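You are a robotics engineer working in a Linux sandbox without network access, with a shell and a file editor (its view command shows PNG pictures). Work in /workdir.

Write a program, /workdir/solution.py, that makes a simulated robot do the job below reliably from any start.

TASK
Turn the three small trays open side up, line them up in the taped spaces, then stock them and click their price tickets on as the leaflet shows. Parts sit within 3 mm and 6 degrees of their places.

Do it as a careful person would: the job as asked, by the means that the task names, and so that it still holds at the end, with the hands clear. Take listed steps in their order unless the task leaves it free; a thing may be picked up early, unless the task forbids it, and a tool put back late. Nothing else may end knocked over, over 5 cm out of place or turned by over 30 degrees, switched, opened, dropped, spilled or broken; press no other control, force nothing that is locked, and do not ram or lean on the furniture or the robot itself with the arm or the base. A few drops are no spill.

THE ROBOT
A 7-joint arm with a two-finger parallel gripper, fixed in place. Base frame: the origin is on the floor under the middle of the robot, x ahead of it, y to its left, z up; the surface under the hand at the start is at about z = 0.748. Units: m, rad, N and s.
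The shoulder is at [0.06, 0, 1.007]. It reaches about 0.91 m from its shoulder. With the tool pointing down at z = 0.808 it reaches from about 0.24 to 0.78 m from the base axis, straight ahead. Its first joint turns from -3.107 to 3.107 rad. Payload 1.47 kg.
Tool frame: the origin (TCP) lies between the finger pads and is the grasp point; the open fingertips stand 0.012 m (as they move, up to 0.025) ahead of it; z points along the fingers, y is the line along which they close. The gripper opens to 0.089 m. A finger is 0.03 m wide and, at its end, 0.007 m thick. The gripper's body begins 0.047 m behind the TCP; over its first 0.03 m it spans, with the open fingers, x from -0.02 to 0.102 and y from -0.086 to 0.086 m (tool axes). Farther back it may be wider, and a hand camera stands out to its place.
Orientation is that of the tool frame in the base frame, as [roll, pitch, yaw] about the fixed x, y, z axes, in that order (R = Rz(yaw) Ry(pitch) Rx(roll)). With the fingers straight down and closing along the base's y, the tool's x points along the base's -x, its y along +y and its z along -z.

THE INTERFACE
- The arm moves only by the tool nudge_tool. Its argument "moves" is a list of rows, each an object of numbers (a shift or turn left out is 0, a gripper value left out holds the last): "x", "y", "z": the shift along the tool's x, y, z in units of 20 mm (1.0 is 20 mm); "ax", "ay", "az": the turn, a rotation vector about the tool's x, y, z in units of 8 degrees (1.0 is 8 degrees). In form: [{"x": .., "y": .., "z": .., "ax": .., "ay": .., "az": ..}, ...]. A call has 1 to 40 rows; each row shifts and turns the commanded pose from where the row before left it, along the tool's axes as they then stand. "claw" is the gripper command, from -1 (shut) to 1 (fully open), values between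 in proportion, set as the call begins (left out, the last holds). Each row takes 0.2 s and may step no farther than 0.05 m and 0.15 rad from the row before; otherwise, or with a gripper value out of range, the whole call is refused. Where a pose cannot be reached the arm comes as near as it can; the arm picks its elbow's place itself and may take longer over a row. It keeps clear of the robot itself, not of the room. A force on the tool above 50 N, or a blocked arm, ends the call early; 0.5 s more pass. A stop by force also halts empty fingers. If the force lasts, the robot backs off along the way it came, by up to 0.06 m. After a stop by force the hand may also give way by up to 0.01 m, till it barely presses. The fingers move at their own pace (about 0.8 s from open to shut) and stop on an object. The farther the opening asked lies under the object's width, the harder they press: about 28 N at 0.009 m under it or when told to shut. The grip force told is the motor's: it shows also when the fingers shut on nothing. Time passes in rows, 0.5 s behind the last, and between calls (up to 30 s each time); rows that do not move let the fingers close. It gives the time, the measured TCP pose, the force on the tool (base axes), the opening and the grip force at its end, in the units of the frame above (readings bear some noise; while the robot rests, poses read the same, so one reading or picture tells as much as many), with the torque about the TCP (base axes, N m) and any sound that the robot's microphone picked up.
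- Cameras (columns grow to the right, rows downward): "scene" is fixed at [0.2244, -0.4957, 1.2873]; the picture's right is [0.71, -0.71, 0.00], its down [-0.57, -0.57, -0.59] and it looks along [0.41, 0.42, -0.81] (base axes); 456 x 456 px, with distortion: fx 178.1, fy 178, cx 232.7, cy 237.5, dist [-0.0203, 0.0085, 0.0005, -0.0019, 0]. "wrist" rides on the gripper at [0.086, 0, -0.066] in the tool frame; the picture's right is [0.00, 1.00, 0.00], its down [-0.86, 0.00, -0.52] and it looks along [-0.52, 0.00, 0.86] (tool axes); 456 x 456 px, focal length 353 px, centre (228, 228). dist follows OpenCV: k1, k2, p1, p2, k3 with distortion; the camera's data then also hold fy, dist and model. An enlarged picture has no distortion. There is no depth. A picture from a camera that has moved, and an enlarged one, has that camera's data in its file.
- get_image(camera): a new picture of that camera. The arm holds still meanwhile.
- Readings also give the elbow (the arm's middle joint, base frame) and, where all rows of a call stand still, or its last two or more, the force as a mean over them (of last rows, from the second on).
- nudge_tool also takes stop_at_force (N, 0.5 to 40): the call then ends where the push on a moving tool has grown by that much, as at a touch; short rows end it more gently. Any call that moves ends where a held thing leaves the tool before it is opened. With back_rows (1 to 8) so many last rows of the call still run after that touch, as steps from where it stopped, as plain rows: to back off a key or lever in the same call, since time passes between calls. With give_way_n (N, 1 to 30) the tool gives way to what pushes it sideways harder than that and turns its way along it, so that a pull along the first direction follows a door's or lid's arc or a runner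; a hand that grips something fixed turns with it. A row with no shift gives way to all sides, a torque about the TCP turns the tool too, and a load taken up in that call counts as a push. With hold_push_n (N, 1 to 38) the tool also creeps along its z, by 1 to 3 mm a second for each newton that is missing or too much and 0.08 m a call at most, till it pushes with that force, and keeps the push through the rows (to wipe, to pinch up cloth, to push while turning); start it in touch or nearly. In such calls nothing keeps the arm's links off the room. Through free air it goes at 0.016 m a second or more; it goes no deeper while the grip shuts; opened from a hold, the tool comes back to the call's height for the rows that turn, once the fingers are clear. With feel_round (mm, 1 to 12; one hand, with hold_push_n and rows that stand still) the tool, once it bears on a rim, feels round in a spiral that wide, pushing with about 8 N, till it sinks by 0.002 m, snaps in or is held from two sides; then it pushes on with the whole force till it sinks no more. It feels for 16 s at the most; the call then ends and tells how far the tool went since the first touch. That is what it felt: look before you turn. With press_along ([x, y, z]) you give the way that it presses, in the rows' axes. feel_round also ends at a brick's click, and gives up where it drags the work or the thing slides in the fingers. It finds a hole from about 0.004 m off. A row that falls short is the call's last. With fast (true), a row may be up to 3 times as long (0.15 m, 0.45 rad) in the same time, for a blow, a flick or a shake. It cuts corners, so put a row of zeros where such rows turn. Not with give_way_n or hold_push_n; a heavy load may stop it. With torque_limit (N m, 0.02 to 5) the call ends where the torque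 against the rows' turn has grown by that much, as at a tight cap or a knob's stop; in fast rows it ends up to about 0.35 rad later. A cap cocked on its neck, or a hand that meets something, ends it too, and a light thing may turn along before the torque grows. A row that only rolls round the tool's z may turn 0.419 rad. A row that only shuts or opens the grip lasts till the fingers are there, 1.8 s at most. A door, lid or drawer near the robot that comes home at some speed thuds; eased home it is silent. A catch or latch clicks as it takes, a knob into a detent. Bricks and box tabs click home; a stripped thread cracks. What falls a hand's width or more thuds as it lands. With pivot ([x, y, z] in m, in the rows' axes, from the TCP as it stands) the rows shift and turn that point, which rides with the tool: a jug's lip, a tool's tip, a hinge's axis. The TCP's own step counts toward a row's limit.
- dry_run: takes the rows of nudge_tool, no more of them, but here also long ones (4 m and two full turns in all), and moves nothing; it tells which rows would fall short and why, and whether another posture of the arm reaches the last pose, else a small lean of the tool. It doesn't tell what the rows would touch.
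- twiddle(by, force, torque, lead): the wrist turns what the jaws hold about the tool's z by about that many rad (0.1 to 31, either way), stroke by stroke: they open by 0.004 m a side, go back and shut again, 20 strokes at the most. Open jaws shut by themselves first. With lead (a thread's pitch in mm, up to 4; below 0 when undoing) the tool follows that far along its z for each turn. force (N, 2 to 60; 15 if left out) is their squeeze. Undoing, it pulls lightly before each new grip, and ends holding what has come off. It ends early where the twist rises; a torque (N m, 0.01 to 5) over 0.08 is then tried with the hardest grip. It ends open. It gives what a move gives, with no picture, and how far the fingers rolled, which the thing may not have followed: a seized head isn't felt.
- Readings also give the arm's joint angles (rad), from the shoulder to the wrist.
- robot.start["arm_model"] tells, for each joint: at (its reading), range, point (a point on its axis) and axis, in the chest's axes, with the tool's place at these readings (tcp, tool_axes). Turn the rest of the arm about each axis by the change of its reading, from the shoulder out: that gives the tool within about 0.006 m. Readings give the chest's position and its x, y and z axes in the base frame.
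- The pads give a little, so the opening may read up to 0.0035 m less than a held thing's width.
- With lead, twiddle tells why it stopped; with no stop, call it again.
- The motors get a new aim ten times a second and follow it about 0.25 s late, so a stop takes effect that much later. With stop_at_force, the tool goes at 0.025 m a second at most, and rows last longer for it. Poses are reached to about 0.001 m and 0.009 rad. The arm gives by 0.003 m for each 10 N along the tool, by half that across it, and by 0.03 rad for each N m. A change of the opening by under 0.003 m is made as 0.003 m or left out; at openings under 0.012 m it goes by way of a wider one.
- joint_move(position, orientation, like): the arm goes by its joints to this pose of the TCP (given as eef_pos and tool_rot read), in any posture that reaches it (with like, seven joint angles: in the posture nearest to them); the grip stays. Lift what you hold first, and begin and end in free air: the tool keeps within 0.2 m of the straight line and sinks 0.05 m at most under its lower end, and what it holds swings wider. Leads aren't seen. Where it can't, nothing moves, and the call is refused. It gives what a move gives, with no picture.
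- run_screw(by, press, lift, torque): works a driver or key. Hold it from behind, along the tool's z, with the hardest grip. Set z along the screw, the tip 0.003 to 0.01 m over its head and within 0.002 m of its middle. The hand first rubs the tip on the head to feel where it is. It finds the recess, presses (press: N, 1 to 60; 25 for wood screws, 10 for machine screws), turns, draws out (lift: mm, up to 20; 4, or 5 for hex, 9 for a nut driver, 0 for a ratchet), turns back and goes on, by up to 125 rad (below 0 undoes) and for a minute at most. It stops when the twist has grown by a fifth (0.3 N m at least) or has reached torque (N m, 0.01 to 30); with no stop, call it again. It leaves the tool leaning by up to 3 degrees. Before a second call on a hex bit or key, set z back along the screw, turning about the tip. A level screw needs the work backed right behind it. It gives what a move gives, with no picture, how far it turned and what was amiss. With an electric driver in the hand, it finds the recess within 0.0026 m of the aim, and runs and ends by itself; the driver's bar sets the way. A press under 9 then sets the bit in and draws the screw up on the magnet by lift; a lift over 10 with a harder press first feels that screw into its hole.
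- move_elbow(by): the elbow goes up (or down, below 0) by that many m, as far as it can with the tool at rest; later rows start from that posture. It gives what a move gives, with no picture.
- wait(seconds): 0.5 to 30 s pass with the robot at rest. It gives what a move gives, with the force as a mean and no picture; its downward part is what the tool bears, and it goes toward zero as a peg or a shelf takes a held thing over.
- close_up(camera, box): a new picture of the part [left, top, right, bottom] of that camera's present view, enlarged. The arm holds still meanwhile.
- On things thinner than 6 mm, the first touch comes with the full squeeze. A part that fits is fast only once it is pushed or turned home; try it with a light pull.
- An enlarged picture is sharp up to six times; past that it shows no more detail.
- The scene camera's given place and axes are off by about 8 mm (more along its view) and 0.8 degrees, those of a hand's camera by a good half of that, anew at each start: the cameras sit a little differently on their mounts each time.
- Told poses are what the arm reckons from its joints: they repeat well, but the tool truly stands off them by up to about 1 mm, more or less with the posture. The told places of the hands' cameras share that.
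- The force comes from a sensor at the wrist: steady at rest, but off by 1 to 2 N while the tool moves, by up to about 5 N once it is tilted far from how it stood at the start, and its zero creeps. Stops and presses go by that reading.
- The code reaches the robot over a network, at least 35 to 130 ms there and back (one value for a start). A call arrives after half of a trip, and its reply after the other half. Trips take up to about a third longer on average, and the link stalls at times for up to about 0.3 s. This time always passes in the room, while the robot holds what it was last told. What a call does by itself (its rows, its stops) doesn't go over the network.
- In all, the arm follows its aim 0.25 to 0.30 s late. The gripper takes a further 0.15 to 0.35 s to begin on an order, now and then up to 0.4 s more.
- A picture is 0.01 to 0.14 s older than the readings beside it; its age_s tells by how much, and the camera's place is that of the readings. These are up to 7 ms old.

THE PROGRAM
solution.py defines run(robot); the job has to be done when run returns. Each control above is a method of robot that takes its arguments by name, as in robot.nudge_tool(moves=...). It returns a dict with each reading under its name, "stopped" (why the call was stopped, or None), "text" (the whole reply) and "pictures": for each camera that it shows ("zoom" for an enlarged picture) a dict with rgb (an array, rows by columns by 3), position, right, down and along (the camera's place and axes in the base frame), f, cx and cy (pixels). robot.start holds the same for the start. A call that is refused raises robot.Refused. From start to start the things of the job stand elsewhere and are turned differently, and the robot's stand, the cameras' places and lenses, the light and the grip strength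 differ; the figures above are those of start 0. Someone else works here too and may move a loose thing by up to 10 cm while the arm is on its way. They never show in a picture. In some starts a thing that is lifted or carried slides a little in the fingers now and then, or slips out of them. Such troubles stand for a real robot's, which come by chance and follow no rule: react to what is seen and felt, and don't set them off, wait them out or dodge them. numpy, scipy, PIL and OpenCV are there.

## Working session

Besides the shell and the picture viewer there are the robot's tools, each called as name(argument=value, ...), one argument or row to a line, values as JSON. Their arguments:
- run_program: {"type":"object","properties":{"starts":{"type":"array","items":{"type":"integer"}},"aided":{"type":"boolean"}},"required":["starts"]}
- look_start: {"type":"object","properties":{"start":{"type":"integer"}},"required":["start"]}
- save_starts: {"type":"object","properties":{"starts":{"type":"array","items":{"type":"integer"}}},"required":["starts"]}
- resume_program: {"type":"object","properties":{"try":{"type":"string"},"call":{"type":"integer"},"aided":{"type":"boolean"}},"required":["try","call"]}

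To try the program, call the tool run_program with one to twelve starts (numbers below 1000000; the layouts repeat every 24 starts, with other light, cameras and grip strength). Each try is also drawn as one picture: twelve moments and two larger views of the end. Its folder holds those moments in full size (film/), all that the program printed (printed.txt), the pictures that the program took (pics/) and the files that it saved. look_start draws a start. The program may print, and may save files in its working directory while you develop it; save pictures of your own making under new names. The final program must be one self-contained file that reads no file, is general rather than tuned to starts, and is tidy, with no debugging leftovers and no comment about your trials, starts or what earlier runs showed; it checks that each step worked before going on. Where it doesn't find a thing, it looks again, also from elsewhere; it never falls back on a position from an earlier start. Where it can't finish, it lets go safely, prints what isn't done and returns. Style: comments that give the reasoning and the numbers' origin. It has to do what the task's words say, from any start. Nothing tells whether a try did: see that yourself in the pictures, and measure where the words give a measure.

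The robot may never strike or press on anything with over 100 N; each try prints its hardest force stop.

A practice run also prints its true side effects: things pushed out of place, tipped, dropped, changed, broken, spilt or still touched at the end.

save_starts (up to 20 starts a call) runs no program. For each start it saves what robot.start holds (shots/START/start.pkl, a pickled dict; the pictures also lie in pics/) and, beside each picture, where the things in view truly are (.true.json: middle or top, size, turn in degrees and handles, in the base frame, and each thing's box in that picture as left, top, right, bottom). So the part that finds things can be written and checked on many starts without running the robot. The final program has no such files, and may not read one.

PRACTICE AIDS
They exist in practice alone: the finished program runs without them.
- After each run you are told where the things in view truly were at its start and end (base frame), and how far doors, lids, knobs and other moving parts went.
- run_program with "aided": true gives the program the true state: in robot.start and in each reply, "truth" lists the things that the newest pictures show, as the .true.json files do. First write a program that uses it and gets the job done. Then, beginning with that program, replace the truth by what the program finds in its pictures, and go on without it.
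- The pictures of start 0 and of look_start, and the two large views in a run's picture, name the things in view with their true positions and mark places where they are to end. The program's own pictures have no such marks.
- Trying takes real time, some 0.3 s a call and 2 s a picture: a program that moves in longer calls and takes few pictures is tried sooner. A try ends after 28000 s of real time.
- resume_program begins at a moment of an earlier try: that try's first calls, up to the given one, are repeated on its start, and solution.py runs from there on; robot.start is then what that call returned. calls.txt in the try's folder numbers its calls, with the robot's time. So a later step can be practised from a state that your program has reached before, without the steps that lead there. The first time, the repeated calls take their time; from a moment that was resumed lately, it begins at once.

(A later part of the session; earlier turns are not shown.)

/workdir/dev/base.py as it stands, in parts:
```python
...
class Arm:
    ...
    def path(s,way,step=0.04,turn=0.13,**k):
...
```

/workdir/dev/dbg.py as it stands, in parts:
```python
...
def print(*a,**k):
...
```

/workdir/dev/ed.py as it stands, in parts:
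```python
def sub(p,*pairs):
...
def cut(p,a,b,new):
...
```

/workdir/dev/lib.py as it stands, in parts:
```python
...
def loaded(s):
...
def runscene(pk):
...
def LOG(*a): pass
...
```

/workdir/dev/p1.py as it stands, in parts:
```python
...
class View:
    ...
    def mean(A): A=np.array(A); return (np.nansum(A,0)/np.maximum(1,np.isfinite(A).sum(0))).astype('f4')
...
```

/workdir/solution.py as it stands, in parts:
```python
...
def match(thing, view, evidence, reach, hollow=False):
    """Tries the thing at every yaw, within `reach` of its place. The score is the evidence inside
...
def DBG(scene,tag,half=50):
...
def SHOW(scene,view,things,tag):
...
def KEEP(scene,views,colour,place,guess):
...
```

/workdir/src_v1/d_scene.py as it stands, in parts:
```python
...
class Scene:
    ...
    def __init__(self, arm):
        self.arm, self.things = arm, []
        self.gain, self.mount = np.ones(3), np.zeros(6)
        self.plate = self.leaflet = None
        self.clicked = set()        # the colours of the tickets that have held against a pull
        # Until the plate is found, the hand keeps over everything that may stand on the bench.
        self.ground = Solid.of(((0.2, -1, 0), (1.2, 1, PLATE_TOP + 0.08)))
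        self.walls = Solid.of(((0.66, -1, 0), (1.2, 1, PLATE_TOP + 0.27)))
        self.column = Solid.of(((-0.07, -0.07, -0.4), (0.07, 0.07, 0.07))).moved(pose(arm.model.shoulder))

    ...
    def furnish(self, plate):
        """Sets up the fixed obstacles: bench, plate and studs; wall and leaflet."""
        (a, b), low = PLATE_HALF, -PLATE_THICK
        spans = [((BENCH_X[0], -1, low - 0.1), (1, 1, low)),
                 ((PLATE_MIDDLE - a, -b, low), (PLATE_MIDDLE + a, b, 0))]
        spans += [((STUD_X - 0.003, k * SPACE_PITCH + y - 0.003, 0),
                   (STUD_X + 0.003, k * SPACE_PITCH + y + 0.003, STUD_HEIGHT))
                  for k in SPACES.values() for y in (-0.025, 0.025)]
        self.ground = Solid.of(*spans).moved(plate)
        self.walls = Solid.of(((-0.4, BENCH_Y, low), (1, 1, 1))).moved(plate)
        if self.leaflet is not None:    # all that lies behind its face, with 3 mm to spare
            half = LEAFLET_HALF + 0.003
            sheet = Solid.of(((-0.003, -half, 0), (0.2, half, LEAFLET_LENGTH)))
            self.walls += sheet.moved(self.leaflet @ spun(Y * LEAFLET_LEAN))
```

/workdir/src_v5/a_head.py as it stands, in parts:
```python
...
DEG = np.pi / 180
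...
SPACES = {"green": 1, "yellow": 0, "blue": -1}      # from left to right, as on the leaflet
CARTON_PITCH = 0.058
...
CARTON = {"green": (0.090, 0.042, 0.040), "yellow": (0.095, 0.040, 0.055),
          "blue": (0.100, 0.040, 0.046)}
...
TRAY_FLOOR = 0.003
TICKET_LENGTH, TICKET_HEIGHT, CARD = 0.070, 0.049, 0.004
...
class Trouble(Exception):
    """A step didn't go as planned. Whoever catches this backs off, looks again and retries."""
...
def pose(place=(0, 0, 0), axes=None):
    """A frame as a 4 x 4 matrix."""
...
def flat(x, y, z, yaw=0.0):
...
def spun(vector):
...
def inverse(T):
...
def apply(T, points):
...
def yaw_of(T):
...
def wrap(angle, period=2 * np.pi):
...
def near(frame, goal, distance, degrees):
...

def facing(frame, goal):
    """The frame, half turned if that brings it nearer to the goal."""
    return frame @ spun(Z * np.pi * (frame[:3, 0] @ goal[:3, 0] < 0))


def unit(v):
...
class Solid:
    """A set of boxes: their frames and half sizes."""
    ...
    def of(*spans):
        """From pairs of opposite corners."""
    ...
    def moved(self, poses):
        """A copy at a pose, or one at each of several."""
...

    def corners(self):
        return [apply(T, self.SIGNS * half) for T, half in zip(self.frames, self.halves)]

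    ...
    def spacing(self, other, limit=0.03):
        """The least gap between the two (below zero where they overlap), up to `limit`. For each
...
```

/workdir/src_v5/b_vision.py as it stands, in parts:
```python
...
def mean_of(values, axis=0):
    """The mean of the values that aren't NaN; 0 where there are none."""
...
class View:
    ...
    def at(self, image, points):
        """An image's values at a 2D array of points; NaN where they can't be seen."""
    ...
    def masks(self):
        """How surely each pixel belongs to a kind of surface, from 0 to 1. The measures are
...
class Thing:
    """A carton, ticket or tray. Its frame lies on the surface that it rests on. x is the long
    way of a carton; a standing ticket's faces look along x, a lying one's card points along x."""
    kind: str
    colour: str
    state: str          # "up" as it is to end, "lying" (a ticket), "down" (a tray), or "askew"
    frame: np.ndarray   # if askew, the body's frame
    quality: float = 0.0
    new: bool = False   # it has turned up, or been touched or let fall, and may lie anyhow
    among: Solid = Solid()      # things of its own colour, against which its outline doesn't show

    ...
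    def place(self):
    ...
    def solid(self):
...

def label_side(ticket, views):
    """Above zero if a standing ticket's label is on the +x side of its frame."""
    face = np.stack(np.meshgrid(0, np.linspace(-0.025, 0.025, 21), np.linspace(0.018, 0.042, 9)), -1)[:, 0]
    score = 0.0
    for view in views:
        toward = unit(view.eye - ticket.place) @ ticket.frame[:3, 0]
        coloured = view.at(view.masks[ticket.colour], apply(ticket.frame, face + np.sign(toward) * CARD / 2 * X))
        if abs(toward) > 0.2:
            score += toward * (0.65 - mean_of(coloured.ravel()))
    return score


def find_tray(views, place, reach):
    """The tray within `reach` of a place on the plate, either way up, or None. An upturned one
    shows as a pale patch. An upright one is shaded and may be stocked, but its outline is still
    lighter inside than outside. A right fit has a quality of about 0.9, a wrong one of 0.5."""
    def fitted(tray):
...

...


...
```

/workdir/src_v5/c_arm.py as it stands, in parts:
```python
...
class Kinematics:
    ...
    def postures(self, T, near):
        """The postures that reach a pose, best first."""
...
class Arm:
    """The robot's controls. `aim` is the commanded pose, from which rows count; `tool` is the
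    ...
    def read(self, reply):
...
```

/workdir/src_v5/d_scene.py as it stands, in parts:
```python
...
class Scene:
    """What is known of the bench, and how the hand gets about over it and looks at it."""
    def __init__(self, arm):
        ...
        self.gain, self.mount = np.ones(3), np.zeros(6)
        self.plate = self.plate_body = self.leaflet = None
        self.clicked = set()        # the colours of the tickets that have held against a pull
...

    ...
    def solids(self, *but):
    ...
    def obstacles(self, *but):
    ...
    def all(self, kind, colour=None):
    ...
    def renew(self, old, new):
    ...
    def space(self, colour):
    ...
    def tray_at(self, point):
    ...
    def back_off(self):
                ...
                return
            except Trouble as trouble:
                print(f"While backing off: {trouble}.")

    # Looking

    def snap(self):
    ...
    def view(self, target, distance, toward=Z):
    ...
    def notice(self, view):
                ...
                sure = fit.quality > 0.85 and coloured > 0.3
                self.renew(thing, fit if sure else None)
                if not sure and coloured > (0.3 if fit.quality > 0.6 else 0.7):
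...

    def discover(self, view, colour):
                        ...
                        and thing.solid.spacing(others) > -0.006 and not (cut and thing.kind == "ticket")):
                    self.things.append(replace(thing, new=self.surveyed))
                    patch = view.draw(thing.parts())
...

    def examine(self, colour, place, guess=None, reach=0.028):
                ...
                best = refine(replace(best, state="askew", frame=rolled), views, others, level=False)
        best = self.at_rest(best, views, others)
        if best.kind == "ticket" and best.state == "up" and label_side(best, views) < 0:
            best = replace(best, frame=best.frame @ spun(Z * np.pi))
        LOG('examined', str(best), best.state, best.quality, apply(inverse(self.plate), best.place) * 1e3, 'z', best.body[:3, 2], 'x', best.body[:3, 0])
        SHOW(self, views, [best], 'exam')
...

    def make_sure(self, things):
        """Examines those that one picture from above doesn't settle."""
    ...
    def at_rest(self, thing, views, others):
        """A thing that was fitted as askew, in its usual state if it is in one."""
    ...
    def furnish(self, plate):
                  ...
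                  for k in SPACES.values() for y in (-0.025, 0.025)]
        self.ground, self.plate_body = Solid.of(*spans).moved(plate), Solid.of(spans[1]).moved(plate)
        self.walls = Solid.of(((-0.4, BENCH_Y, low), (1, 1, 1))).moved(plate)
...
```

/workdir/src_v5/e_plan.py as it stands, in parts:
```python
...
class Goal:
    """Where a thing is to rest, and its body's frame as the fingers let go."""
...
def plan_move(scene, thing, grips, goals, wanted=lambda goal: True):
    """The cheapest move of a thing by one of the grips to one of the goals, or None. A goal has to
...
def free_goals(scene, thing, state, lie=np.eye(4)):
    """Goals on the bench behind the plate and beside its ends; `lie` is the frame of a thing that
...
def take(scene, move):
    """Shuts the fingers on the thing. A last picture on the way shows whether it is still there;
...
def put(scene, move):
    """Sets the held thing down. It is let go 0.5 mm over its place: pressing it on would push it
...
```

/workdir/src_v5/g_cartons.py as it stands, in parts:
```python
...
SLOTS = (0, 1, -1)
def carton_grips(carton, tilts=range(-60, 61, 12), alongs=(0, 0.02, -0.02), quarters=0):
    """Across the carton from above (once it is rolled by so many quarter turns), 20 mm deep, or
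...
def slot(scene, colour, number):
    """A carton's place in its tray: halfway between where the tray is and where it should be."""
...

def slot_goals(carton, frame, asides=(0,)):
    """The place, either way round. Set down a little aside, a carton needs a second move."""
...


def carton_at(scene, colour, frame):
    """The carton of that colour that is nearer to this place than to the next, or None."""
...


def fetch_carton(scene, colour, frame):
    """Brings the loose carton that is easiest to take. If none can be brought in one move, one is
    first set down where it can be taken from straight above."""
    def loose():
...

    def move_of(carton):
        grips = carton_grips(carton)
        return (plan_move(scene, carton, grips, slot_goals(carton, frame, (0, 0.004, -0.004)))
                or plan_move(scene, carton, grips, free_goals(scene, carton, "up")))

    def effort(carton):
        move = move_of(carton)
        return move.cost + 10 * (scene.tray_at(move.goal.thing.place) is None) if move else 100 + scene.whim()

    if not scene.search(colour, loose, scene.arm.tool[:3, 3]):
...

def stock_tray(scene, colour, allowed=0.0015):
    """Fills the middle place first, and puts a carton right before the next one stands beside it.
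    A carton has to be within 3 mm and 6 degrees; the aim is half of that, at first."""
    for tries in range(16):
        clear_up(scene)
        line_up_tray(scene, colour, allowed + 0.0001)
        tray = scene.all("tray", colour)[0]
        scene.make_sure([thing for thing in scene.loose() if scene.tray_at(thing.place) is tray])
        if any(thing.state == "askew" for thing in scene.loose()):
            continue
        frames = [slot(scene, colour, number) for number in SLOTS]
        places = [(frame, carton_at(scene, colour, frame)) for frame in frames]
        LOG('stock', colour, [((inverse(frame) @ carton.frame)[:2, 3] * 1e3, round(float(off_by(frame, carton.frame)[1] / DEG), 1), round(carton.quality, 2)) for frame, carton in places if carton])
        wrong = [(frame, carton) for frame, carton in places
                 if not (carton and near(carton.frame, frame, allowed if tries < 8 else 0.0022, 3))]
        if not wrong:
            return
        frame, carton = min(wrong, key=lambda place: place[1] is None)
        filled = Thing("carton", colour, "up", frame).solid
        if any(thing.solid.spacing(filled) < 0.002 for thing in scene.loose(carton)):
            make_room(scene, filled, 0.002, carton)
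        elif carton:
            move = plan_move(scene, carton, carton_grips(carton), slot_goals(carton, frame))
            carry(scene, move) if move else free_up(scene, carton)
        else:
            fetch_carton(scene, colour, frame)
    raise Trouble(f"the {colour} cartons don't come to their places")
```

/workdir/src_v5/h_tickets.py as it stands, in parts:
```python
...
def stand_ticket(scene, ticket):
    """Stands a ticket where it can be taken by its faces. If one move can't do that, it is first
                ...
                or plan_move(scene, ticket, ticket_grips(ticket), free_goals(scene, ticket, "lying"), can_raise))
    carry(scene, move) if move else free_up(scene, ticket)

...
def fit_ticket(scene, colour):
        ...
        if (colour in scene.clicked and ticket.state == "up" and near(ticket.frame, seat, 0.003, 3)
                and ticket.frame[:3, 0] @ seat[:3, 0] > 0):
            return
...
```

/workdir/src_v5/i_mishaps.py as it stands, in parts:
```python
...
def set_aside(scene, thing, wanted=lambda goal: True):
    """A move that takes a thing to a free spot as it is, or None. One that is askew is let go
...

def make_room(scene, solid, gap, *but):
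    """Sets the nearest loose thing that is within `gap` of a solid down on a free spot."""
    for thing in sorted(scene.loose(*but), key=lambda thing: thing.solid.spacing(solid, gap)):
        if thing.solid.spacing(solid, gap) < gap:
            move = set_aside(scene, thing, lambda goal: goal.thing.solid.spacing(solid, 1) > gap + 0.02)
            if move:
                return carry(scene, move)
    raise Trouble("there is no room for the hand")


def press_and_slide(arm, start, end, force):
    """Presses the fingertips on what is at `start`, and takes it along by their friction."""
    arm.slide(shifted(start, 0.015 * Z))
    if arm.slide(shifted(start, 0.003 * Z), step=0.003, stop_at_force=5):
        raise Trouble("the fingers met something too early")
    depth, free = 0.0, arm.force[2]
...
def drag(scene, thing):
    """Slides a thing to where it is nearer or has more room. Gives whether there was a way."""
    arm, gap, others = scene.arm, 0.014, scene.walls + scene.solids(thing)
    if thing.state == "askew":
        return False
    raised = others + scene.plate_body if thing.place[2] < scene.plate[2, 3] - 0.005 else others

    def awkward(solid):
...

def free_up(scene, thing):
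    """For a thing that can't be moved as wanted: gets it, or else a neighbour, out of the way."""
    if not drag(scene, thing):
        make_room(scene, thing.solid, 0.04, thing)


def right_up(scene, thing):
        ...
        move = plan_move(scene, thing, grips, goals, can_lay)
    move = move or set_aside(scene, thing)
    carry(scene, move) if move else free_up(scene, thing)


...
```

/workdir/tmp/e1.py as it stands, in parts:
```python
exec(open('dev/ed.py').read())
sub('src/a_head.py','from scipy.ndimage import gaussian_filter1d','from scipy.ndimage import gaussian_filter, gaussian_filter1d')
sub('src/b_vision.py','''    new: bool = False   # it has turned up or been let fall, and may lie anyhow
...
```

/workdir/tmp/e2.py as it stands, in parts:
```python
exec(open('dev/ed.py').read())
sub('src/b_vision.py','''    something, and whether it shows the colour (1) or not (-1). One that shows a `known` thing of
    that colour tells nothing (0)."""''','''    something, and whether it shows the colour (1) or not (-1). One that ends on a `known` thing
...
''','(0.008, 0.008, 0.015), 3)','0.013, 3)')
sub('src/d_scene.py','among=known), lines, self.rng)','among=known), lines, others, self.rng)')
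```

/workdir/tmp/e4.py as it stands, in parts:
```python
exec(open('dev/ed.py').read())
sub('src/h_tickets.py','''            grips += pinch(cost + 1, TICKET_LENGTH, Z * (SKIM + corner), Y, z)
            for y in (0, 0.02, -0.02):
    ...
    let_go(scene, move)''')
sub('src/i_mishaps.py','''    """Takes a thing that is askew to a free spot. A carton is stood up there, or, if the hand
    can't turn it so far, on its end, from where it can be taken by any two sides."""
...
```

```bash
cd /workdir && python - <<'E'
exec(open('dev/ed.py').read())
sub('b_vision.py','''    """A carton, ticket or tray. Its frame lies on the surface that it rests on. x is the long
    way of a carton; a standing ticket's faces look along x, a lying one's card points along x."""''',
'''    """A carton, ticket or tray. Its frame lies on the surface that it rests on. x is the way that
    a carton's print reads, that a standing ticket's label faces, or that a lying one's card points."""''')
cut('b_vision.py','def label_side(','def find_tray(','''def print_side(carton, view):
    """Near 1 if the print on a carton's top reads along x, near -1 if against it. Behind the
    lettering lies a blank strip; the same strip at the other end is full of letters."""
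    strip = np.stack(np.meshgrid(np.linspace(0.14, 0.22, 8), np.linspace(-0.37, 0.37, 30), 1), -1)[:, :, 0]
    behind, ahead = (np.abs(np.diff(view.at(view.rgb[..., 0], apply(carton.frame, points)), axis=0)).mean()
                     for points in strip * CARTON[carton.colour] * [[[(-1, 1, 1)]], [[(1, 1, 1)]]])
    return np.nan_to_num((behind - ahead) / (behind + ahead + 1))


def label_side(ticket, view):
    """Above zero if a standing ticket's label faces along x. The back is all of the ticket's
    colour, the labelled side only to a third."""
    face = np.stack(np.meshgrid(0, np.linspace(-0.025, 0.025, 21), np.linspace(0.018, 0.042, 9)), -1)[:, 0]
    toward = unit(view.eye - ticket.place) @ ticket.frame[:3, 0]
    coloured = view.at(view.masks[ticket.colour], apply(ticket.frame, face + np.sign(toward) * CARD / 2 * X))
    return toward * (0.65 - mean_of(coloured.ravel())) * (abs(toward) > 0.2)


def oriented(thing, views):
    """The thing with its frame half turned if its print or its label says so."""
    side, doubt = (print_side, 0.3) if thing.kind == "carton" else (label_side, 0)
    if thing.state == "up" and sum(side(thing, view) for view in views) < -doubt:
        return replace(thing, frame=thing.frame @ spun(Z * np.pi))
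    return thing


''')
sub('d_scene.py','self.renew(thing, fit if sure else None)','self.renew(thing, oriented(fit, [view]) if sure else None)',
'self.things.append(replace(thing, new=self.surveyed))','self.things.append(replace(oriented(thing, [view]), new=self.surveyed))',
'''        best = self.at_rest(best, views, others)
        if best.kind == "ticket" and best.state == "up" and label_side(best, views) < 0:
            best = replace(best, frame=best.frame @ spun(Z * np.pi))
''','''        best = oriented(self.at_rest(best, views, others), views)
''')
E
cat tmp/t4.py; cat tmp/t1.py
```

```text
# offline: chains of moves for cartons and tickets, with the trays in place
import sys
exec(open('dev/lib.py').read().replace('/workdir/src/','/workdir/'+sys.argv[1]+'/'))
def carry(scene,move,finish=None):
    scene.renew(move.thing,move.goal.thing); scene.arm.posture=move.put.postures[0]; scene.arm.tool=move.put.path[0]
    OUT.append(f'{move.thing.state[0]}>{move.goal.thing.state[0]}{move.cost:.1f}')
def press_and_slide(*a): OUT.append('drag')
Scene.travel=lambda s,T,q,load=None: None
Scene.look=lambda *a: None
Arm.grip=lambda *a: None
for s in range(int(sys.argv[2]),20,int(sys.argv[3])):
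    t0=time.time(); sc=loaded(s); sc.things=sc.loose()+[Thing('tray',c,'up',sc.space(c),1) for c in SPACES]; line=[]
    sc.arm.posture=np.array([0,0,0,1.8,0,1.3,0.])
    for c in SPACES:
        OUT=[]
        for k in SLOTS:
            for _ in range(4):
                fr=slot(sc,c,k)
                if carton_at(sc,c,fr): break
                loose=[t for t in sc.all('carton',c) if not sc.tray_at(t.place)]
                ms=[m for t in loose for m in [plan_move(sc,t,carton_grips(t),slot_goals(t,fr,(0,.004,-.004)))] if m]
                ms=ms or [m for t in loose for m in [plan_move(sc,t,carton_grips(t),free_goals(sc,t,'up'))] if m]
                try: carry(sc,min(ms,key=lambda m:m.cost)) if ms else free_up(sc,loose[0])
                except Trouble as e: OUT.append('FAIL'); break
        line.append(f'{len(OUT)}' if len(OUT)==3 and 'FAIL' not in OUT else str(OUT))
    for c in SPACES:
        OUT=[]
        for _ in range(6*bool(sc.all('ticket',c))):
            t=sc.all('ticket',c)[0]; seat=studs(sc,c)
            m=t.state=='up' and plan_move(sc,t,pressing_grips(),[Goal(0,replace(t,frame=seat),seat)])
            if m: carry(sc,m); break
            try: stand_ticket(sc,t)
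            except Trouble as e: OUT.append('FAIL'); break
        line.append(' '.join(OUT))
    print(s,' | '.join(line),round(time.time()-t0),flush=True)
exec(open('/workdir/dev/lib.py').read())
class Go(Exception): pass
def tr(self,T,p,load=None): raise Go
Scene.travel=tr
def tryit(f,*a):
    try: f(*a)
    except Go: return 'ok'
    except Trouble as t: return 'NO'
sc=runscene('runs/047_start16/n0064.pkl'); tray=sc.all('tray','green')[0]; print(tryit(lift_handle,sc,tray,1))
for s in range(20):
    sc=loaded(s); out=[]
    sc.things=sc.loose()+[Thing('tray',c,'down',stage(sc,c)) for c in SPACES]
    for c in ("yellow","green","blue"):
        t=sc.all('tray',c)[0]; out.append(tryit(flip_tray,sc,t,sc.space(c))); t=sc.renew(t,replace(t,state='up',frame=sc.space(c)))
        out.append(tryit(shift_tray,sc,t,t.frame))
    for c in ('green','blue'):
        t=sc.all('tray',c)[0]; k=SPACES[c]
        for x in (-0.05,0.05):
            h=replace(t,state='down',frame=sc.space(c)@pose((x,0.11*k,-0.008),turn(-X*k*3.5*DEG))); sc.renew(t,h); out.append(tryit(lift_handle,sc,h,k)); sc.renew(h,t)
    print(s,out)
```

```bash
cd /workdir && python - <<'E'
exec(open('dev/ed.py').read())
cut('g_cartons.py','def slot_goals(','def carton_at(','''def move_toward(scene, carton, place, asides=(0,)):
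    """A move that takes a carton to its place, or else to a free spot, from where it can be taken
    from straight above and turned any way. Set down a little aside, it needs a second move."""
    grips, frames = carton_grips(carton), [place @ pose(aside * Y) for aside in asides]
    goals = [Goal(2.5 * bool(aside), replace(carton, frame=frame), frame)
             for aside, frame in zip(asides, frames)]
    return (plan_move(scene, carton, grips, goals)
            or plan_move(scene, carton, grips, free_goals(scene, carton, "up")))


''')
sub('g_cartons.py','''    """Brings the loose carton that is easiest to take. If none can be brought in one move, one is
    first set down where it can be taken from straight above."""''','''    """Brings the loose carton that is easiest to take, or gets it nearer to that."""''',
'''        grips = carton_grips(carton)
        return (plan_move(scene, carton, grips, slot_goals(carton, frame, (0, 0.004, -0.004)))
                or plan_move(scene, carton, grips, free_goals(scene, carton, "up")))
''','''        return move_toward(scene, carton, frame, (0, 0.004, -0.004))
''',
'''        move = move_of(carton)
        carry(scene, move) if move else free_up(scene, carton)
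''','''        advance(scene, carton, move_of(carton))
''')
cut('g_cartons.py','def stock_tray(',None,'''def stock_tray(scene, colour, allowed=0.0015):
    """Fills the middle place first, and puts a carton right before the next one stands beside it.
    A carton has to be within 3 mm and 6 degrees. The aim is half of that, with all print reading
    the same way; the leaflet doesn't ask for that, so it is given up if it takes too long."""
    for fussy in [True] * 12 + [False] * 8:
        clear_up(scene)
        line_up_tray(scene, colour, allowed + 0.0001)
        tray = scene.all("tray", colour)[0]
        scene.make_sure([thing for thing in scene.loose() if scene.tray_at(thing.place) is tray])
        if any(thing.state == "askew" for thing in scene.loose()):
            continue
        frames = [slot(scene, colour, number) for number in SLOTS]
        places = [(frame, carton_at(scene, colour, frame)) for frame in frames]
        LOG('stock', colour, [((inverse(frame) @ carton.frame)[:2, 3] * 1e3, round(float(wrap(yaw_of(carton.frame) - yaw_of(frame)) / DEG), 1), round(carton.quality, 2)) for frame, carton in places if carton])
        wrong = [(frame, carton) for frame, carton in places
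                 if not carton or not near(carton.frame, frame, allowed if fussy else 0.0022, 3)
                 or fussy and not same_way(carton.frame, frame)]
        if not wrong:
            return
        frame, carton = min(wrong, key=lambda place: place[1] is None)
        filled = Thing("carton", colour, "up", frame).solid
        if any(thing.solid.spacing(filled) < 0.002 for thing in scene.loose(carton)):
            make_room(scene, filled, 0.002, carton)
        elif carton:
            advance(scene, carton, move_toward(scene, carton, frame if fussy else facing(frame, carton.frame)))
        else:
            fetch_carton(scene, colour, frame)
    raise Trouble(f"the {colour} cartons don't come to their places")
''')
sub('a_head.py','''def facing(frame, goal):
    """The frame, half turned if that brings it nearer to the goal."""
    return frame @ spun(Z * np.pi * (frame[:3, 0] @ goal[:3, 0] < 0))
''','''def same_way(frame, goal):
    return frame[:3, 0] @ goal[:3, 0] > 0


def facing(frame, goal):
    """The frame, half turned if that brings it nearer to the goal."""
    return frame if same_way(frame, goal) else frame @ spun(Z * np.pi)
''')
sub('h_tickets.py','    carry(scene, move) if move else free_up(scene, ticket)','    advance(scene, ticket, move)',
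'and ticket.frame[:3, 0] @ seat[:3, 0] > 0):','and same_way(ticket.frame, seat)):')
sub('i_mishaps.py','''def free_up(scene, thing):
    """For a thing that can't be moved as wanted: gets it, or else a neighbour, out of the way."""
    if not drag(scene, thing):
        make_room(scene, thing.solid, 0.04, thing)
''','''def advance(scene, thing, move):
    """Makes the move. If none was found, the thing is slid out, or else a neighbour set aside."""
    if move:
        carry(scene, move)
    elif not drag(scene, thing):
        make_room(scene, thing.solid, 0.04, thing)
''','''    move = move or set_aside(scene, thing)
    carry(scene, move) if move else free_up(scene, thing)
''','''    advance(scene, thing, move or set_aside(scene, thing))
''')
E
grep -n "free_up\|slot_goals" src/*; cat > tmp/t5.py <<'E'
# offline: chains of carton moves with random print directions
import sys
exec(open('dev/lib.py').read())
def carry(scene,move,finish=None):
    scene.renew(move.thing,move.goal.thing); scene.arm.posture=move.put.postures[0]; scene.arm.tool=move.put.path[0]
    OUT.append(f'{"T" if scene.tray_at(move.goal.thing.place) else "f"}{move.cost:.0f}/{np.arccos(-move.put.path[-1][2,2])/DEG:.0f}')
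def press_and_slide(*a): OUT.append('drag')
Scene.travel=lambda s,T,q,load=None: None
Scene.look=lambda *a: None
Scene.make_sure=lambda *a: None
Arm.grip=lambda *a: None
def line_up_tray(*a): pass
def clear_up(*a): pass
for s in range(int(sys.argv[1]),20,2):
    rng=np.random.default_rng(s)
    t0=time.time(); sc=loaded(s); sc.things=[replace(t,frame=t.frame@spun(Z*np.pi*rng.integers(2))) if t.kind=='carton' else t for t in sc.loose()]+[Thing('tray',c,'up',sc.space(c),1) for c in SPACES]; line=[]
    sc.arm.posture=np.array([0,0,0,1.8,0,1.3,0.])
    for c in SPACES:
        OUT=[]
        try: stock_tray(sc,c)
        except Trouble as e: OUT.append('FAIL '+str(e))
        line.append(' '.join(OUT))
    # turn each in the tray
    OUT=[]
    for c in SPACES:
        t=sc.all('carton',c)[rng.integers(3)]; sc.renew(t,replace(t,frame=t.frame@spun(Z*np.pi)))
        try: stock_tray(sc,c)
        except Trouble as e: OUT.append('FAIL '+str(e))
    print(s,' | '.join(line),'||',' '.join(OUT),round(time.time()-t0),flush=True)
E
(python tmp/t5.py 0 > tmp/o1.txt 2>&1 & python tmp/t5.py 1 > tmp/o2.txt 2>&1; wait); cat tmp/o1.txt tmp/o2.txt
```

```text
0 T0/0 T7/0 T8/0 T5/0 T8/0 | T0/0 T2/0 T5/36 | T1/0 T2/0 T3/12 || T9/0 T5/0 T5/0 14
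2 T0/0 T5/0 T8/0 drag drag T6/12 T8/0 | T0/0 T2/0 T3/0 | T0/0 T3/0 drag T3/0 || T9/0 T5/0 T5/0 12
4 T0/0 T5/0 T8/0 T5/0 T8/0 | T0/0 T3/0 T3/0 | T1/0 T4/24 drag T3/12 || T9/0 T5/0 T5/0 13
6 T0/0 T5/0 T8/0 T5/0 T8/0 | T0/0 T3/0 T3/0 | T1/0 T3/0 T3/12 || T9/0 T5/0 T5/0 13
8 T0/0 T6/0 T8/0 T5/0 T8/0 | T1/0 T5/0 T3/0 | T0/0 T3/0 T4/24 || T9/0 T5/0 T5/0 15
10 T0/0 T5/0 T8/0 T5/0 T8/0 | T0/0 T3/0 T4/24 | T0/0 T2/0 T3/12 || T9/0 T5/0 T5/0 13
12 T0/0 T5/0 T8/0 T5/0 T8/0 | T0/0 T2/0 T3/0 | T0/0 T3/0 T3/12 || T9/0 T5/0 T5/0 12
14 T0/0 T5/0 T8/0 T5/0 T8/0 | T0/0 T3/0 drag f1/0 drag T4/24 | T0/0 T3/0 T5/12 || T9/0 T5/0 T5/0 13
16 T0/0 T5/0 T8/0 T5/0 T8/0 | T0/0 T2/0 T2/0 | T1/12 T4/24 drag T6/36 || T9/0 T5/0 T5/0 12
18 T0/0 T5/0 T8/0 T5/0 T8/0 | T1/0 T4/0 T3/0 | T0/0 T3/12 drag T4/24 || T9/0 T5/0 T5/0 12
1 T0/0 T5/0 T8/0 T5/0 T8/0 | T1/0 T3/0 T3/0 | T0/0 T3/0 T3/12 || T9/0 T5/0 T5/0 13
3 T1/0 T6/0 T8/0 T5/0 T8/0 | T0/0 T2/0 T3/0 | T0/0 T3/0 T3/12 || T9/0 T5/0 T5/0 14
5 T0/0 T5/0 T8/0 T6/0 T8/0 | T0/0 T2/0 T3/0 | T0/0 T2/0 T2/0 || T9/0 T5/0 T5/0 14
7 T1/0 T6/0 T8/0 T6/0 T8/0 | T0/0 T3/0 T3/0 | T0/0 T2/0 T3/12 || T9/0 T5/12 T5/0 14
9 T0/0 T5/0 T8/0 T6/0 T8/0 | T0/0 T2/0 T2/0 | T0/0 T2/0 T4/24 || T9/0 T5/0 T5/0 13
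11 T1/0 T6/0 T8/0 T7/0 T8/0 | T0/0 T2/0 T3/0 | T0/0 T4/24 T4/24 || T9/0 T5/0 T5/0 13
13 T0/0 T5/0 T8/0 T6/0 T8/0 | T0/0 T3/0 T4/24 | T0/0 T3/0 T5/12 || T9/0 T5/0 T5/0 12
15 T0/0 T5/0 T8/0 T5/0 T8/0 | T0/0 T3/0 drag T3/0 | T0/0 T3/0 T3/12 || T9/0 T5/0 T5/0 14
17 T1/0 T7/0 T8/0 T5/0 T8/0 | T0/0 T3/0 T7/36 | T0/0 T3/0 T3/12 || T9/0 T6/12 T5/0 14
19 T0/0 T5/0 T8/0 T5/0 T8/0 | T0/0 T2/0 T3/0 | T0/0 T3/0 T3/12 || T9/0 T5/12 T5/0 12
```

```bash
cd /workdir && python - <<'E'
exec(open('dev/ed.py').read())
sub('d_scene.py','''            except Trouble as trouble:
                print(f"While backing off: {trouble}.")
''','''            except Trouble as trouble:
                if arm.short and not arm.holding:       # it is as high as it reaches
                    return
                print(f"While backing off: {trouble}.")
''')
cut('i_mishaps.py','def make_room(','def press_and_slide(','''def make_room(scene, solid, gap, *but):
    """Sets the nearest loose thing that is within `gap` of a solid down on a free spot. One that is
    wedged in is slid out, or else the next thing, up to a carton's pitch farther, has to go."""
    distances = {thing: thing.solid.spacing(solid, 1) for thing in scene.loose(*but)}
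    for thing in sorted(distances, key=distances.get):
        if distances[thing] < gap + CARTON_PITCH:
            move = set_aside(scene, thing, lambda goal: goal.thing.solid.spacing(solid, 1) > gap + 0.02)
            if move:
                return carry(scene, move)
            if distances[thing] < gap and drag(scene, thing):
                return
    raise Trouble("there is no room for the hand")


''')
E
cat > tmp/k11.py <<'E'
exec(open('dev/lib.py').read())
def carry(scene,move,finish=None):
    scene.renew(move.thing,move.goal.thing); scene.arm.posture=move.put.postures[0]; scene.arm.tool=move.put.path[0]
    OUT.append(f'{move.thing.kind[0]}{move.thing.state[0]}>{move.goal.thing.state[0]}{move.cost:.0f}')
def press_and_slide(*a): OUT.append('drag')
Scene.travel=lambda s,T,q,load=None: None
Scene.look=lambda *a: None
Arm.grip=lambda *a: None
rng=np.random.default_rng(int(sys.argv[1]))
for f in sorted(glob.glob('runs/054_start*/kbluen.pkl'))[int(sys.argv[1])::2]:
    for name in ['wallend','wallend','wall','between']:
        sc=runscene(f); old=sc.all('ticket','green'); sc.things=[t for t in sc.things if t not in old]
        col=rng.choice(list(SPACES))
        fr={'wall':flat(rng.choice([-1,1])*0.058,rng.uniform(-.04,.04),TRAY_FLOOR),'wallend':flat(0,rng.choice([-1,1])*0.089,TRAY_FLOOR,np.pi/2),'between':flat(0,rng.choice([-1,1])*0.029,TRAY_FLOOR,np.pi/2)}[name]
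        t=Thing('ticket','green','up',sc.space(col)@fr)
        sc.things.append(t); t0=time.time(); OUT=[]
        for _ in range(8):
            t=sc.all('ticket','green')[0]
            if not sc.tray_at(t.place): break
            try: stand_ticket(sc,t)
            except Trouble as e: OUT.append('FAIL'); break
        print(f[9:16],name,col,' '.join(OUT),round(time.time()-t0,1),flush=True)
E
(python tmp/k11.py 0 > tmp/o1.txt 2>&1 & python tmp/k11.py 1 > tmp/o2.txt 2>&1; wait); cat tmp/o1.txt tmp/o2.txt
```

```text
start0/ wallend blue cu>a12 tu>u8 3.5
start0/ wallend green cu>u7 cu>u0 cu>u0 cu>u0 cu>u0 cu>u0 cu>u0 cu>u0 9.6
start0/ wall yellow cu>u3 tu>u6 3.1
start0/ between yellow cu>a12 cu>a12 tu>u3 10.6
start13 wallend yellow cu>u7 tu>u6 4.2
start13 wallend blue cu>a12 tu>u7 2.4
start13 wall green tu>u6 0.9
start13 between green cu>u7 cu>u0 cu>u0 cu>u0 cu>u0 cu>u0 cu>u0 cu>u0 11.7
start15 wallend green cu>u7 cu>u3 cu>u0 cu>u0 cu>u0 cu>u0 cu>u0 cu>u0 9.1
start15 wallend blue cu>u3 cu>u3 cu>u0 cu>u0 cu>u0 cu>u0 cu>u0 cu>u0 10.5
start15 wall blue cu>u3 cu>u3 tu>u7 3.0
start15 between yellow cu>a12 cu>a11 tu>u3 12.5
start19 wallend yellow cu>u7 tu>u7 4.1
start19 wallend yellow cu>u7 tu>u7 3.8
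start19 wall blue cu>u3 tu>u6 3.1
start19 between green cu>u7 cu>u0 cu>u0 cu>u0 cu>u0 cu>u0 cu>u0 cu>u0 13.8
start3/ wallend green cu>u7 cu>u3 cu>u0 cu>u0 cu>u0 cu>u0 cu>u0 cu>u0 10.1
start3/ wallend green cu>u7 cu>u3 cu>u0 cu>u0 cu>u0 cu>u0 cu>u0 cu>u0 9.9
start3/ wall blue cu>u4 tu>u8 2.8
start3/ between blue cu>u3 FAIL 3.7
start5/ wallend yellow cu>u8 tu>u6 3.7
start5/ wallend yellow cu>u8 tu>u6 4.0
start5/ wall blue cu>u3 tu>u7 2.5
start5/ between yellow cu>a12 cu>u7 tu>u3 7.9
start10 wallend yellow cu>u7 tu>u7 3.4
start10 wallend blue cu>u3 cu>u3 cu>u0 cu>u0 cu>u0 cu>u0 cu>u0 cu>u0 11.1
start10 wall green tu>u6 1.2
start10 between green cu>u7 cu>u0 cu>u0 cu>u0 cu>u0 cu>u0 cu>u0 cu>u0 12.8
start14 wallend blue cu>u4 FAIL 2.2
start14 wallend green cu>u7 cu>u3 FAIL 5.2
start14 wall blue cu>u4 tu>u7 2.5
start14 between green cu>u7 FAIL 4.4
start17 wallend blue cu>u3 FAIL 2.4
start17 wallend blue cu>u3 FAIL 2.5
start17 wall yellow cu>u3 tu>u6 2.3
start17 between yellow cu>a12 cu>u8 tu>u3 5.7
start2/ wallend yellow cu>u8 tu>u6 3.0
start2/ wallend yellow cu>u8 tu>u6 3.6
start2/ wall green tu>u6 0.6
start2/ between yellow cu>a12 cu>u7 tu>u3 6.2
start4/ wallend green cu>u7 cu>u3 cu>u0 cu>u0 cu>u0 cu>u0 cu>u0 cu>u0 9.7
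start4/ wallend blue cu>u3 cu>u3 FAIL 5.9
start4/ wall yellow cu>u3 tu>u7 4.7
start4/ between blue cu>u3 FAIL 2.7
start9/ wallend yellow cu>u7 tu>u6 10.7
start9/ wallend green cu>u7 cu>u0 cu>u0 cu>u0 cu>u0 cu>u0 cu>u0 cu>u0 8.6
start9/ wall yellow cu>u3 tu>u8 4.2
start9/ between blue cu>u3 FAIL 3.0
```

```bash
cd /workdir && python - <<'E'
exec(open('dev/ed.py').read())
sub('a_head.py','''    def corners(self):
''','''    def above(self, height):
        """Those of the boxes that rise above a height."""
        keep = self.frames[:, 2, 3] + (np.abs(self.frames[:, 2, :3]) * self.halves).sum(1) > height
        return Solid(self.frames[keep], self.halves[keep])

    def corners(self):
''')
sub('i_mishaps.py','''    arm, gap, others = scene.arm, 0.014, scene.walls + scene.solids(thing)
    if thing.state == "askew":
        return False
    raised = others + scene.plate_body if thing.place[2] < scene.plate[2, 3] - 0.005 else others
''','''    if thing.state == "askew":
        return False
    arm, gap, raised = scene.arm, 0.014, scene.obstacles(thing).above(thing.place[2] + 0.002)
''','''        if distances[thing] < gap + CARTON_PITCH:
            move = set_aside(scene, thing, lambda goal: goal.thing.solid.spacing(solid, 1) > gap + 0.02)
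''','''        if distances[thing] < farther:
            move = set_aside(scene, thing, lambda goal: goal.thing.solid.spacing(solid, 1) > farther)
''','''    distances = {thing: thing.solid.spacing(solid, 1) for thing in scene.loose(*but)}
''','''    distances = {thing: thing.solid.spacing(solid, 1) for thing in scene.loose(*but)}
    farther = gap + CARTON_PITCH
''')
sub('d_scene.py','self.plate = self.plate_body = self.leaflet = None','self.plate = self.leaflet = None',
'self.ground, self.plate_body = Solid.of(*spans).moved(plate), Solid.of(spans[1]).moved(plate)','self.ground = Solid.of(*spans).moved(plate)')
E
grep -n plate_body src/*; (python tmp/k11.py 0 > tmp/o1.txt 2>&1 & python tmp/k11.py 1 > tmp/o2.txt 2>&1; wait); cat tmp/o1.txt tmp/o2.txt
```

```text
start0/ wallend blue cu>a12 tu>u8 2.9
start0/ wallend green cu>u7 drag tu>u7 5.6
start0/ wall yellow cu>u3 tu>u6 1.9
start0/ between yellow cu>a12 cu>a12 tu>u3 9.4
start13 wallend yellow cu>u7 tu>u6 3.9
start13 wallend blue cu>a12 tu>u7 2.2
start13 wall green tu>u6 0.9
start13 between green cu>u7 drag tu>u7 3.0
start15 wallend green cu>u7 drag tu>u6 5.5
start15 wallend blue cu>u3 drag tu>u7 3.1
start15 wall blue cu>u3 cu>u3 tu>u7 2.4
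start15 between yellow cu>a12 cu>a11 tu>u3 10.1
start19 wallend yellow cu>u7 tu>u7 2.4
start19 wallend yellow cu>u7 tu>u7 2.6
start19 wall blue cu>u3 tu>u6 2.7
start19 between green cu>u7 drag tu>u7 4.9
start3/ wallend green cu>u7 drag tu>u6 4.5
start3/ wallend green cu>u7 drag tu>u6 5.0
start3/ wall blue cu>u4 tu>u8 2.9
start3/ between blue cu>u3 drag tu>u10 4.2
start5/ wallend yellow cu>u8 tu>u6 3.6
start5/ wallend yellow cu>u8 tu>u6 3.9
start5/ wall blue cu>u3 tu>u7 2.4
start5/ between yellow cu>a12 cu>u7 tu>u3 7.1
start10 wallend yellow cu>u7 tu>u7 4.5
start10 wallend blue cu>u3 drag tu>u7 4.9
start10 wall green tu>u6 1.8
start10 between green cu>u7 drag tu>u7 4.9
start14 wallend blue cu>u4 drag tu>u8 4.7
start14 wallend green cu>u7 drag tu>u6 7.5
start14 wall blue cu>u4 tu>u7 3.1
start14 between green cu>u7 drag tu>u7 4.8
start17 wallend blue cu>u3 drag tu>u7 4.0
start17 wallend blue cu>u3 drag tu>u7 3.5
start17 wall yellow cu>u3 tu>u6 1.7
start17 between yellow cu>a12 cu>u8 tu>u3 4.8
start2/ wallend yellow cu>u8 tu>u6 3.6
start2/ wallend yellow cu>u8 tu>u6 2.8
start2/ wall green tu>u6 0.6
start2/ between yellow cu>a12 cu>u7 tu>u3 6.8
start4/ wallend green cu>u7 drag tu>u6 3.7
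start4/ wallend blue cu>u3 drag tu>u6 6.8
start4/ wall yellow cu>u3 tu>u7 4.6
start4/ between blue cu>u3 drag tu>u9 4.2
start9/ wallend yellow cu>u7 tu>u6 9.3
start9/ wallend green cu>u7 drag tu>u7 5.1
start9/ wall yellow cu>u3 tu>u8 4.0
start9/ between blue cu>u3 drag tu>u9 4.0
```

```bash
cd /workdir && cat > dev/final.py <<'E'
import glob,re,ast,sys
parts=[]
for f in sorted(glob.glob('/workdir/src/*.py')):
    parts.append(''.join(l for l in open(f) if not re.match(r'\s*(LOG|DBG|SHOW|KEEP)\(',l)).strip('\n'))
s='\n\n\n'.join(parts)+'\n'
tree=ast.parse(s)
open(sys.argv[1] if len(sys.argv)>1 else '/workdir/solution.py','w').write(s)
L=s.split('\n')
print(len(L),'lines; over 100:',sum(len(l)>100 for l in L),'max',max(map(len,L)))
# unused names
import collections
uses=collections.Counter()
for n in ast.walk(tree):
    if isinstance(n,ast.Name) and isinstance(n.ctx,ast.Load): uses[n.id]+=1
    if isinstance(n,ast.Attribute) and isinstance(n.ctx,ast.Load): uses[n.attr]+=1
for n in ast.walk(tree):
    names=[]
    if isinstance(n,(ast.FunctionDef,ast.ClassDef)): names=[n.name]
    if isinstance(n,ast.Name) and isinstance(n.ctx,ast.Store): names=[n.id]
    if isinstance(n,ast.Attribute) and isinstance(n.ctx,ast.Store): names=[n.attr]
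    if isinstance(n,ast.alias): names=[(n.asname or n.name)]
    for x in names:
        if not uses[x] and not x.startswith('_') and x!='run': print('unused',x,getattr(n,'lineno',0))
for f in ast.walk(tree):
    if isinstance(f,ast.FunctionDef):
        loads={n.id for n in ast.walk(f) if isinstance(n,ast.Name) and isinstance(n.ctx,ast.Load)}
        st={n.id for n in ast.walk(f) if isinstance(n,ast.Name) and isinstance(n.ctx,ast.Store)}|{a.arg for a in f.args.args}
        for x in st-loads-{'_','self'}: print('unused local',f.name,x)
        if f.end_lineno-f.lineno>45: print('long',f.name,f.end_lineno-f.lineno)
import builtins
defined={n.name for n in ast.walk(tree) if isinstance(n,(ast.FunctionDef,ast.ClassDef))}|{n.id for n in ast.walk(tree) if isinstance(n,ast.Name) and isinstance(n.ctx,ast.Store)}|{n.arg for n in ast.walk(tree) if isinstance(n,ast.arg)}|{(n.asname or n.name) for n in ast.walk(tree) if isinstance(n,ast.alias)}|{n.name for n in ast.walk(tree) if isinstance(n,ast.ExceptHandler)}|set(dir(builtins))
for n in ast.walk(tree):
    if isinstance(n,ast.Name) and n.id not in defined: print('UNDEFINED',n.id,n.lineno)
E
python dev/final.py tmp/final.py; grep -nE '^.{101,}' src/*.py | grep -vE ':\s*(LOG|DBG|SHOW|KEEP)\(' | awk -F: '{print $1}' | sort | uniq -c
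```

```text
2401 lines; over 100: 86 max 137
long calibrate 46
long get_bearings 46
      1 src/a_head.py
     15 src/b_vision.py
      8 src/c_arm.py
     24 src/d_scene.py
      8 src/e_plan.py
      6 src/f_trays.py
      4 src/g_cartons.py
      9 src/h_tickets.py
     10 src/i_mishaps.py
      1 src/z_run.py
```

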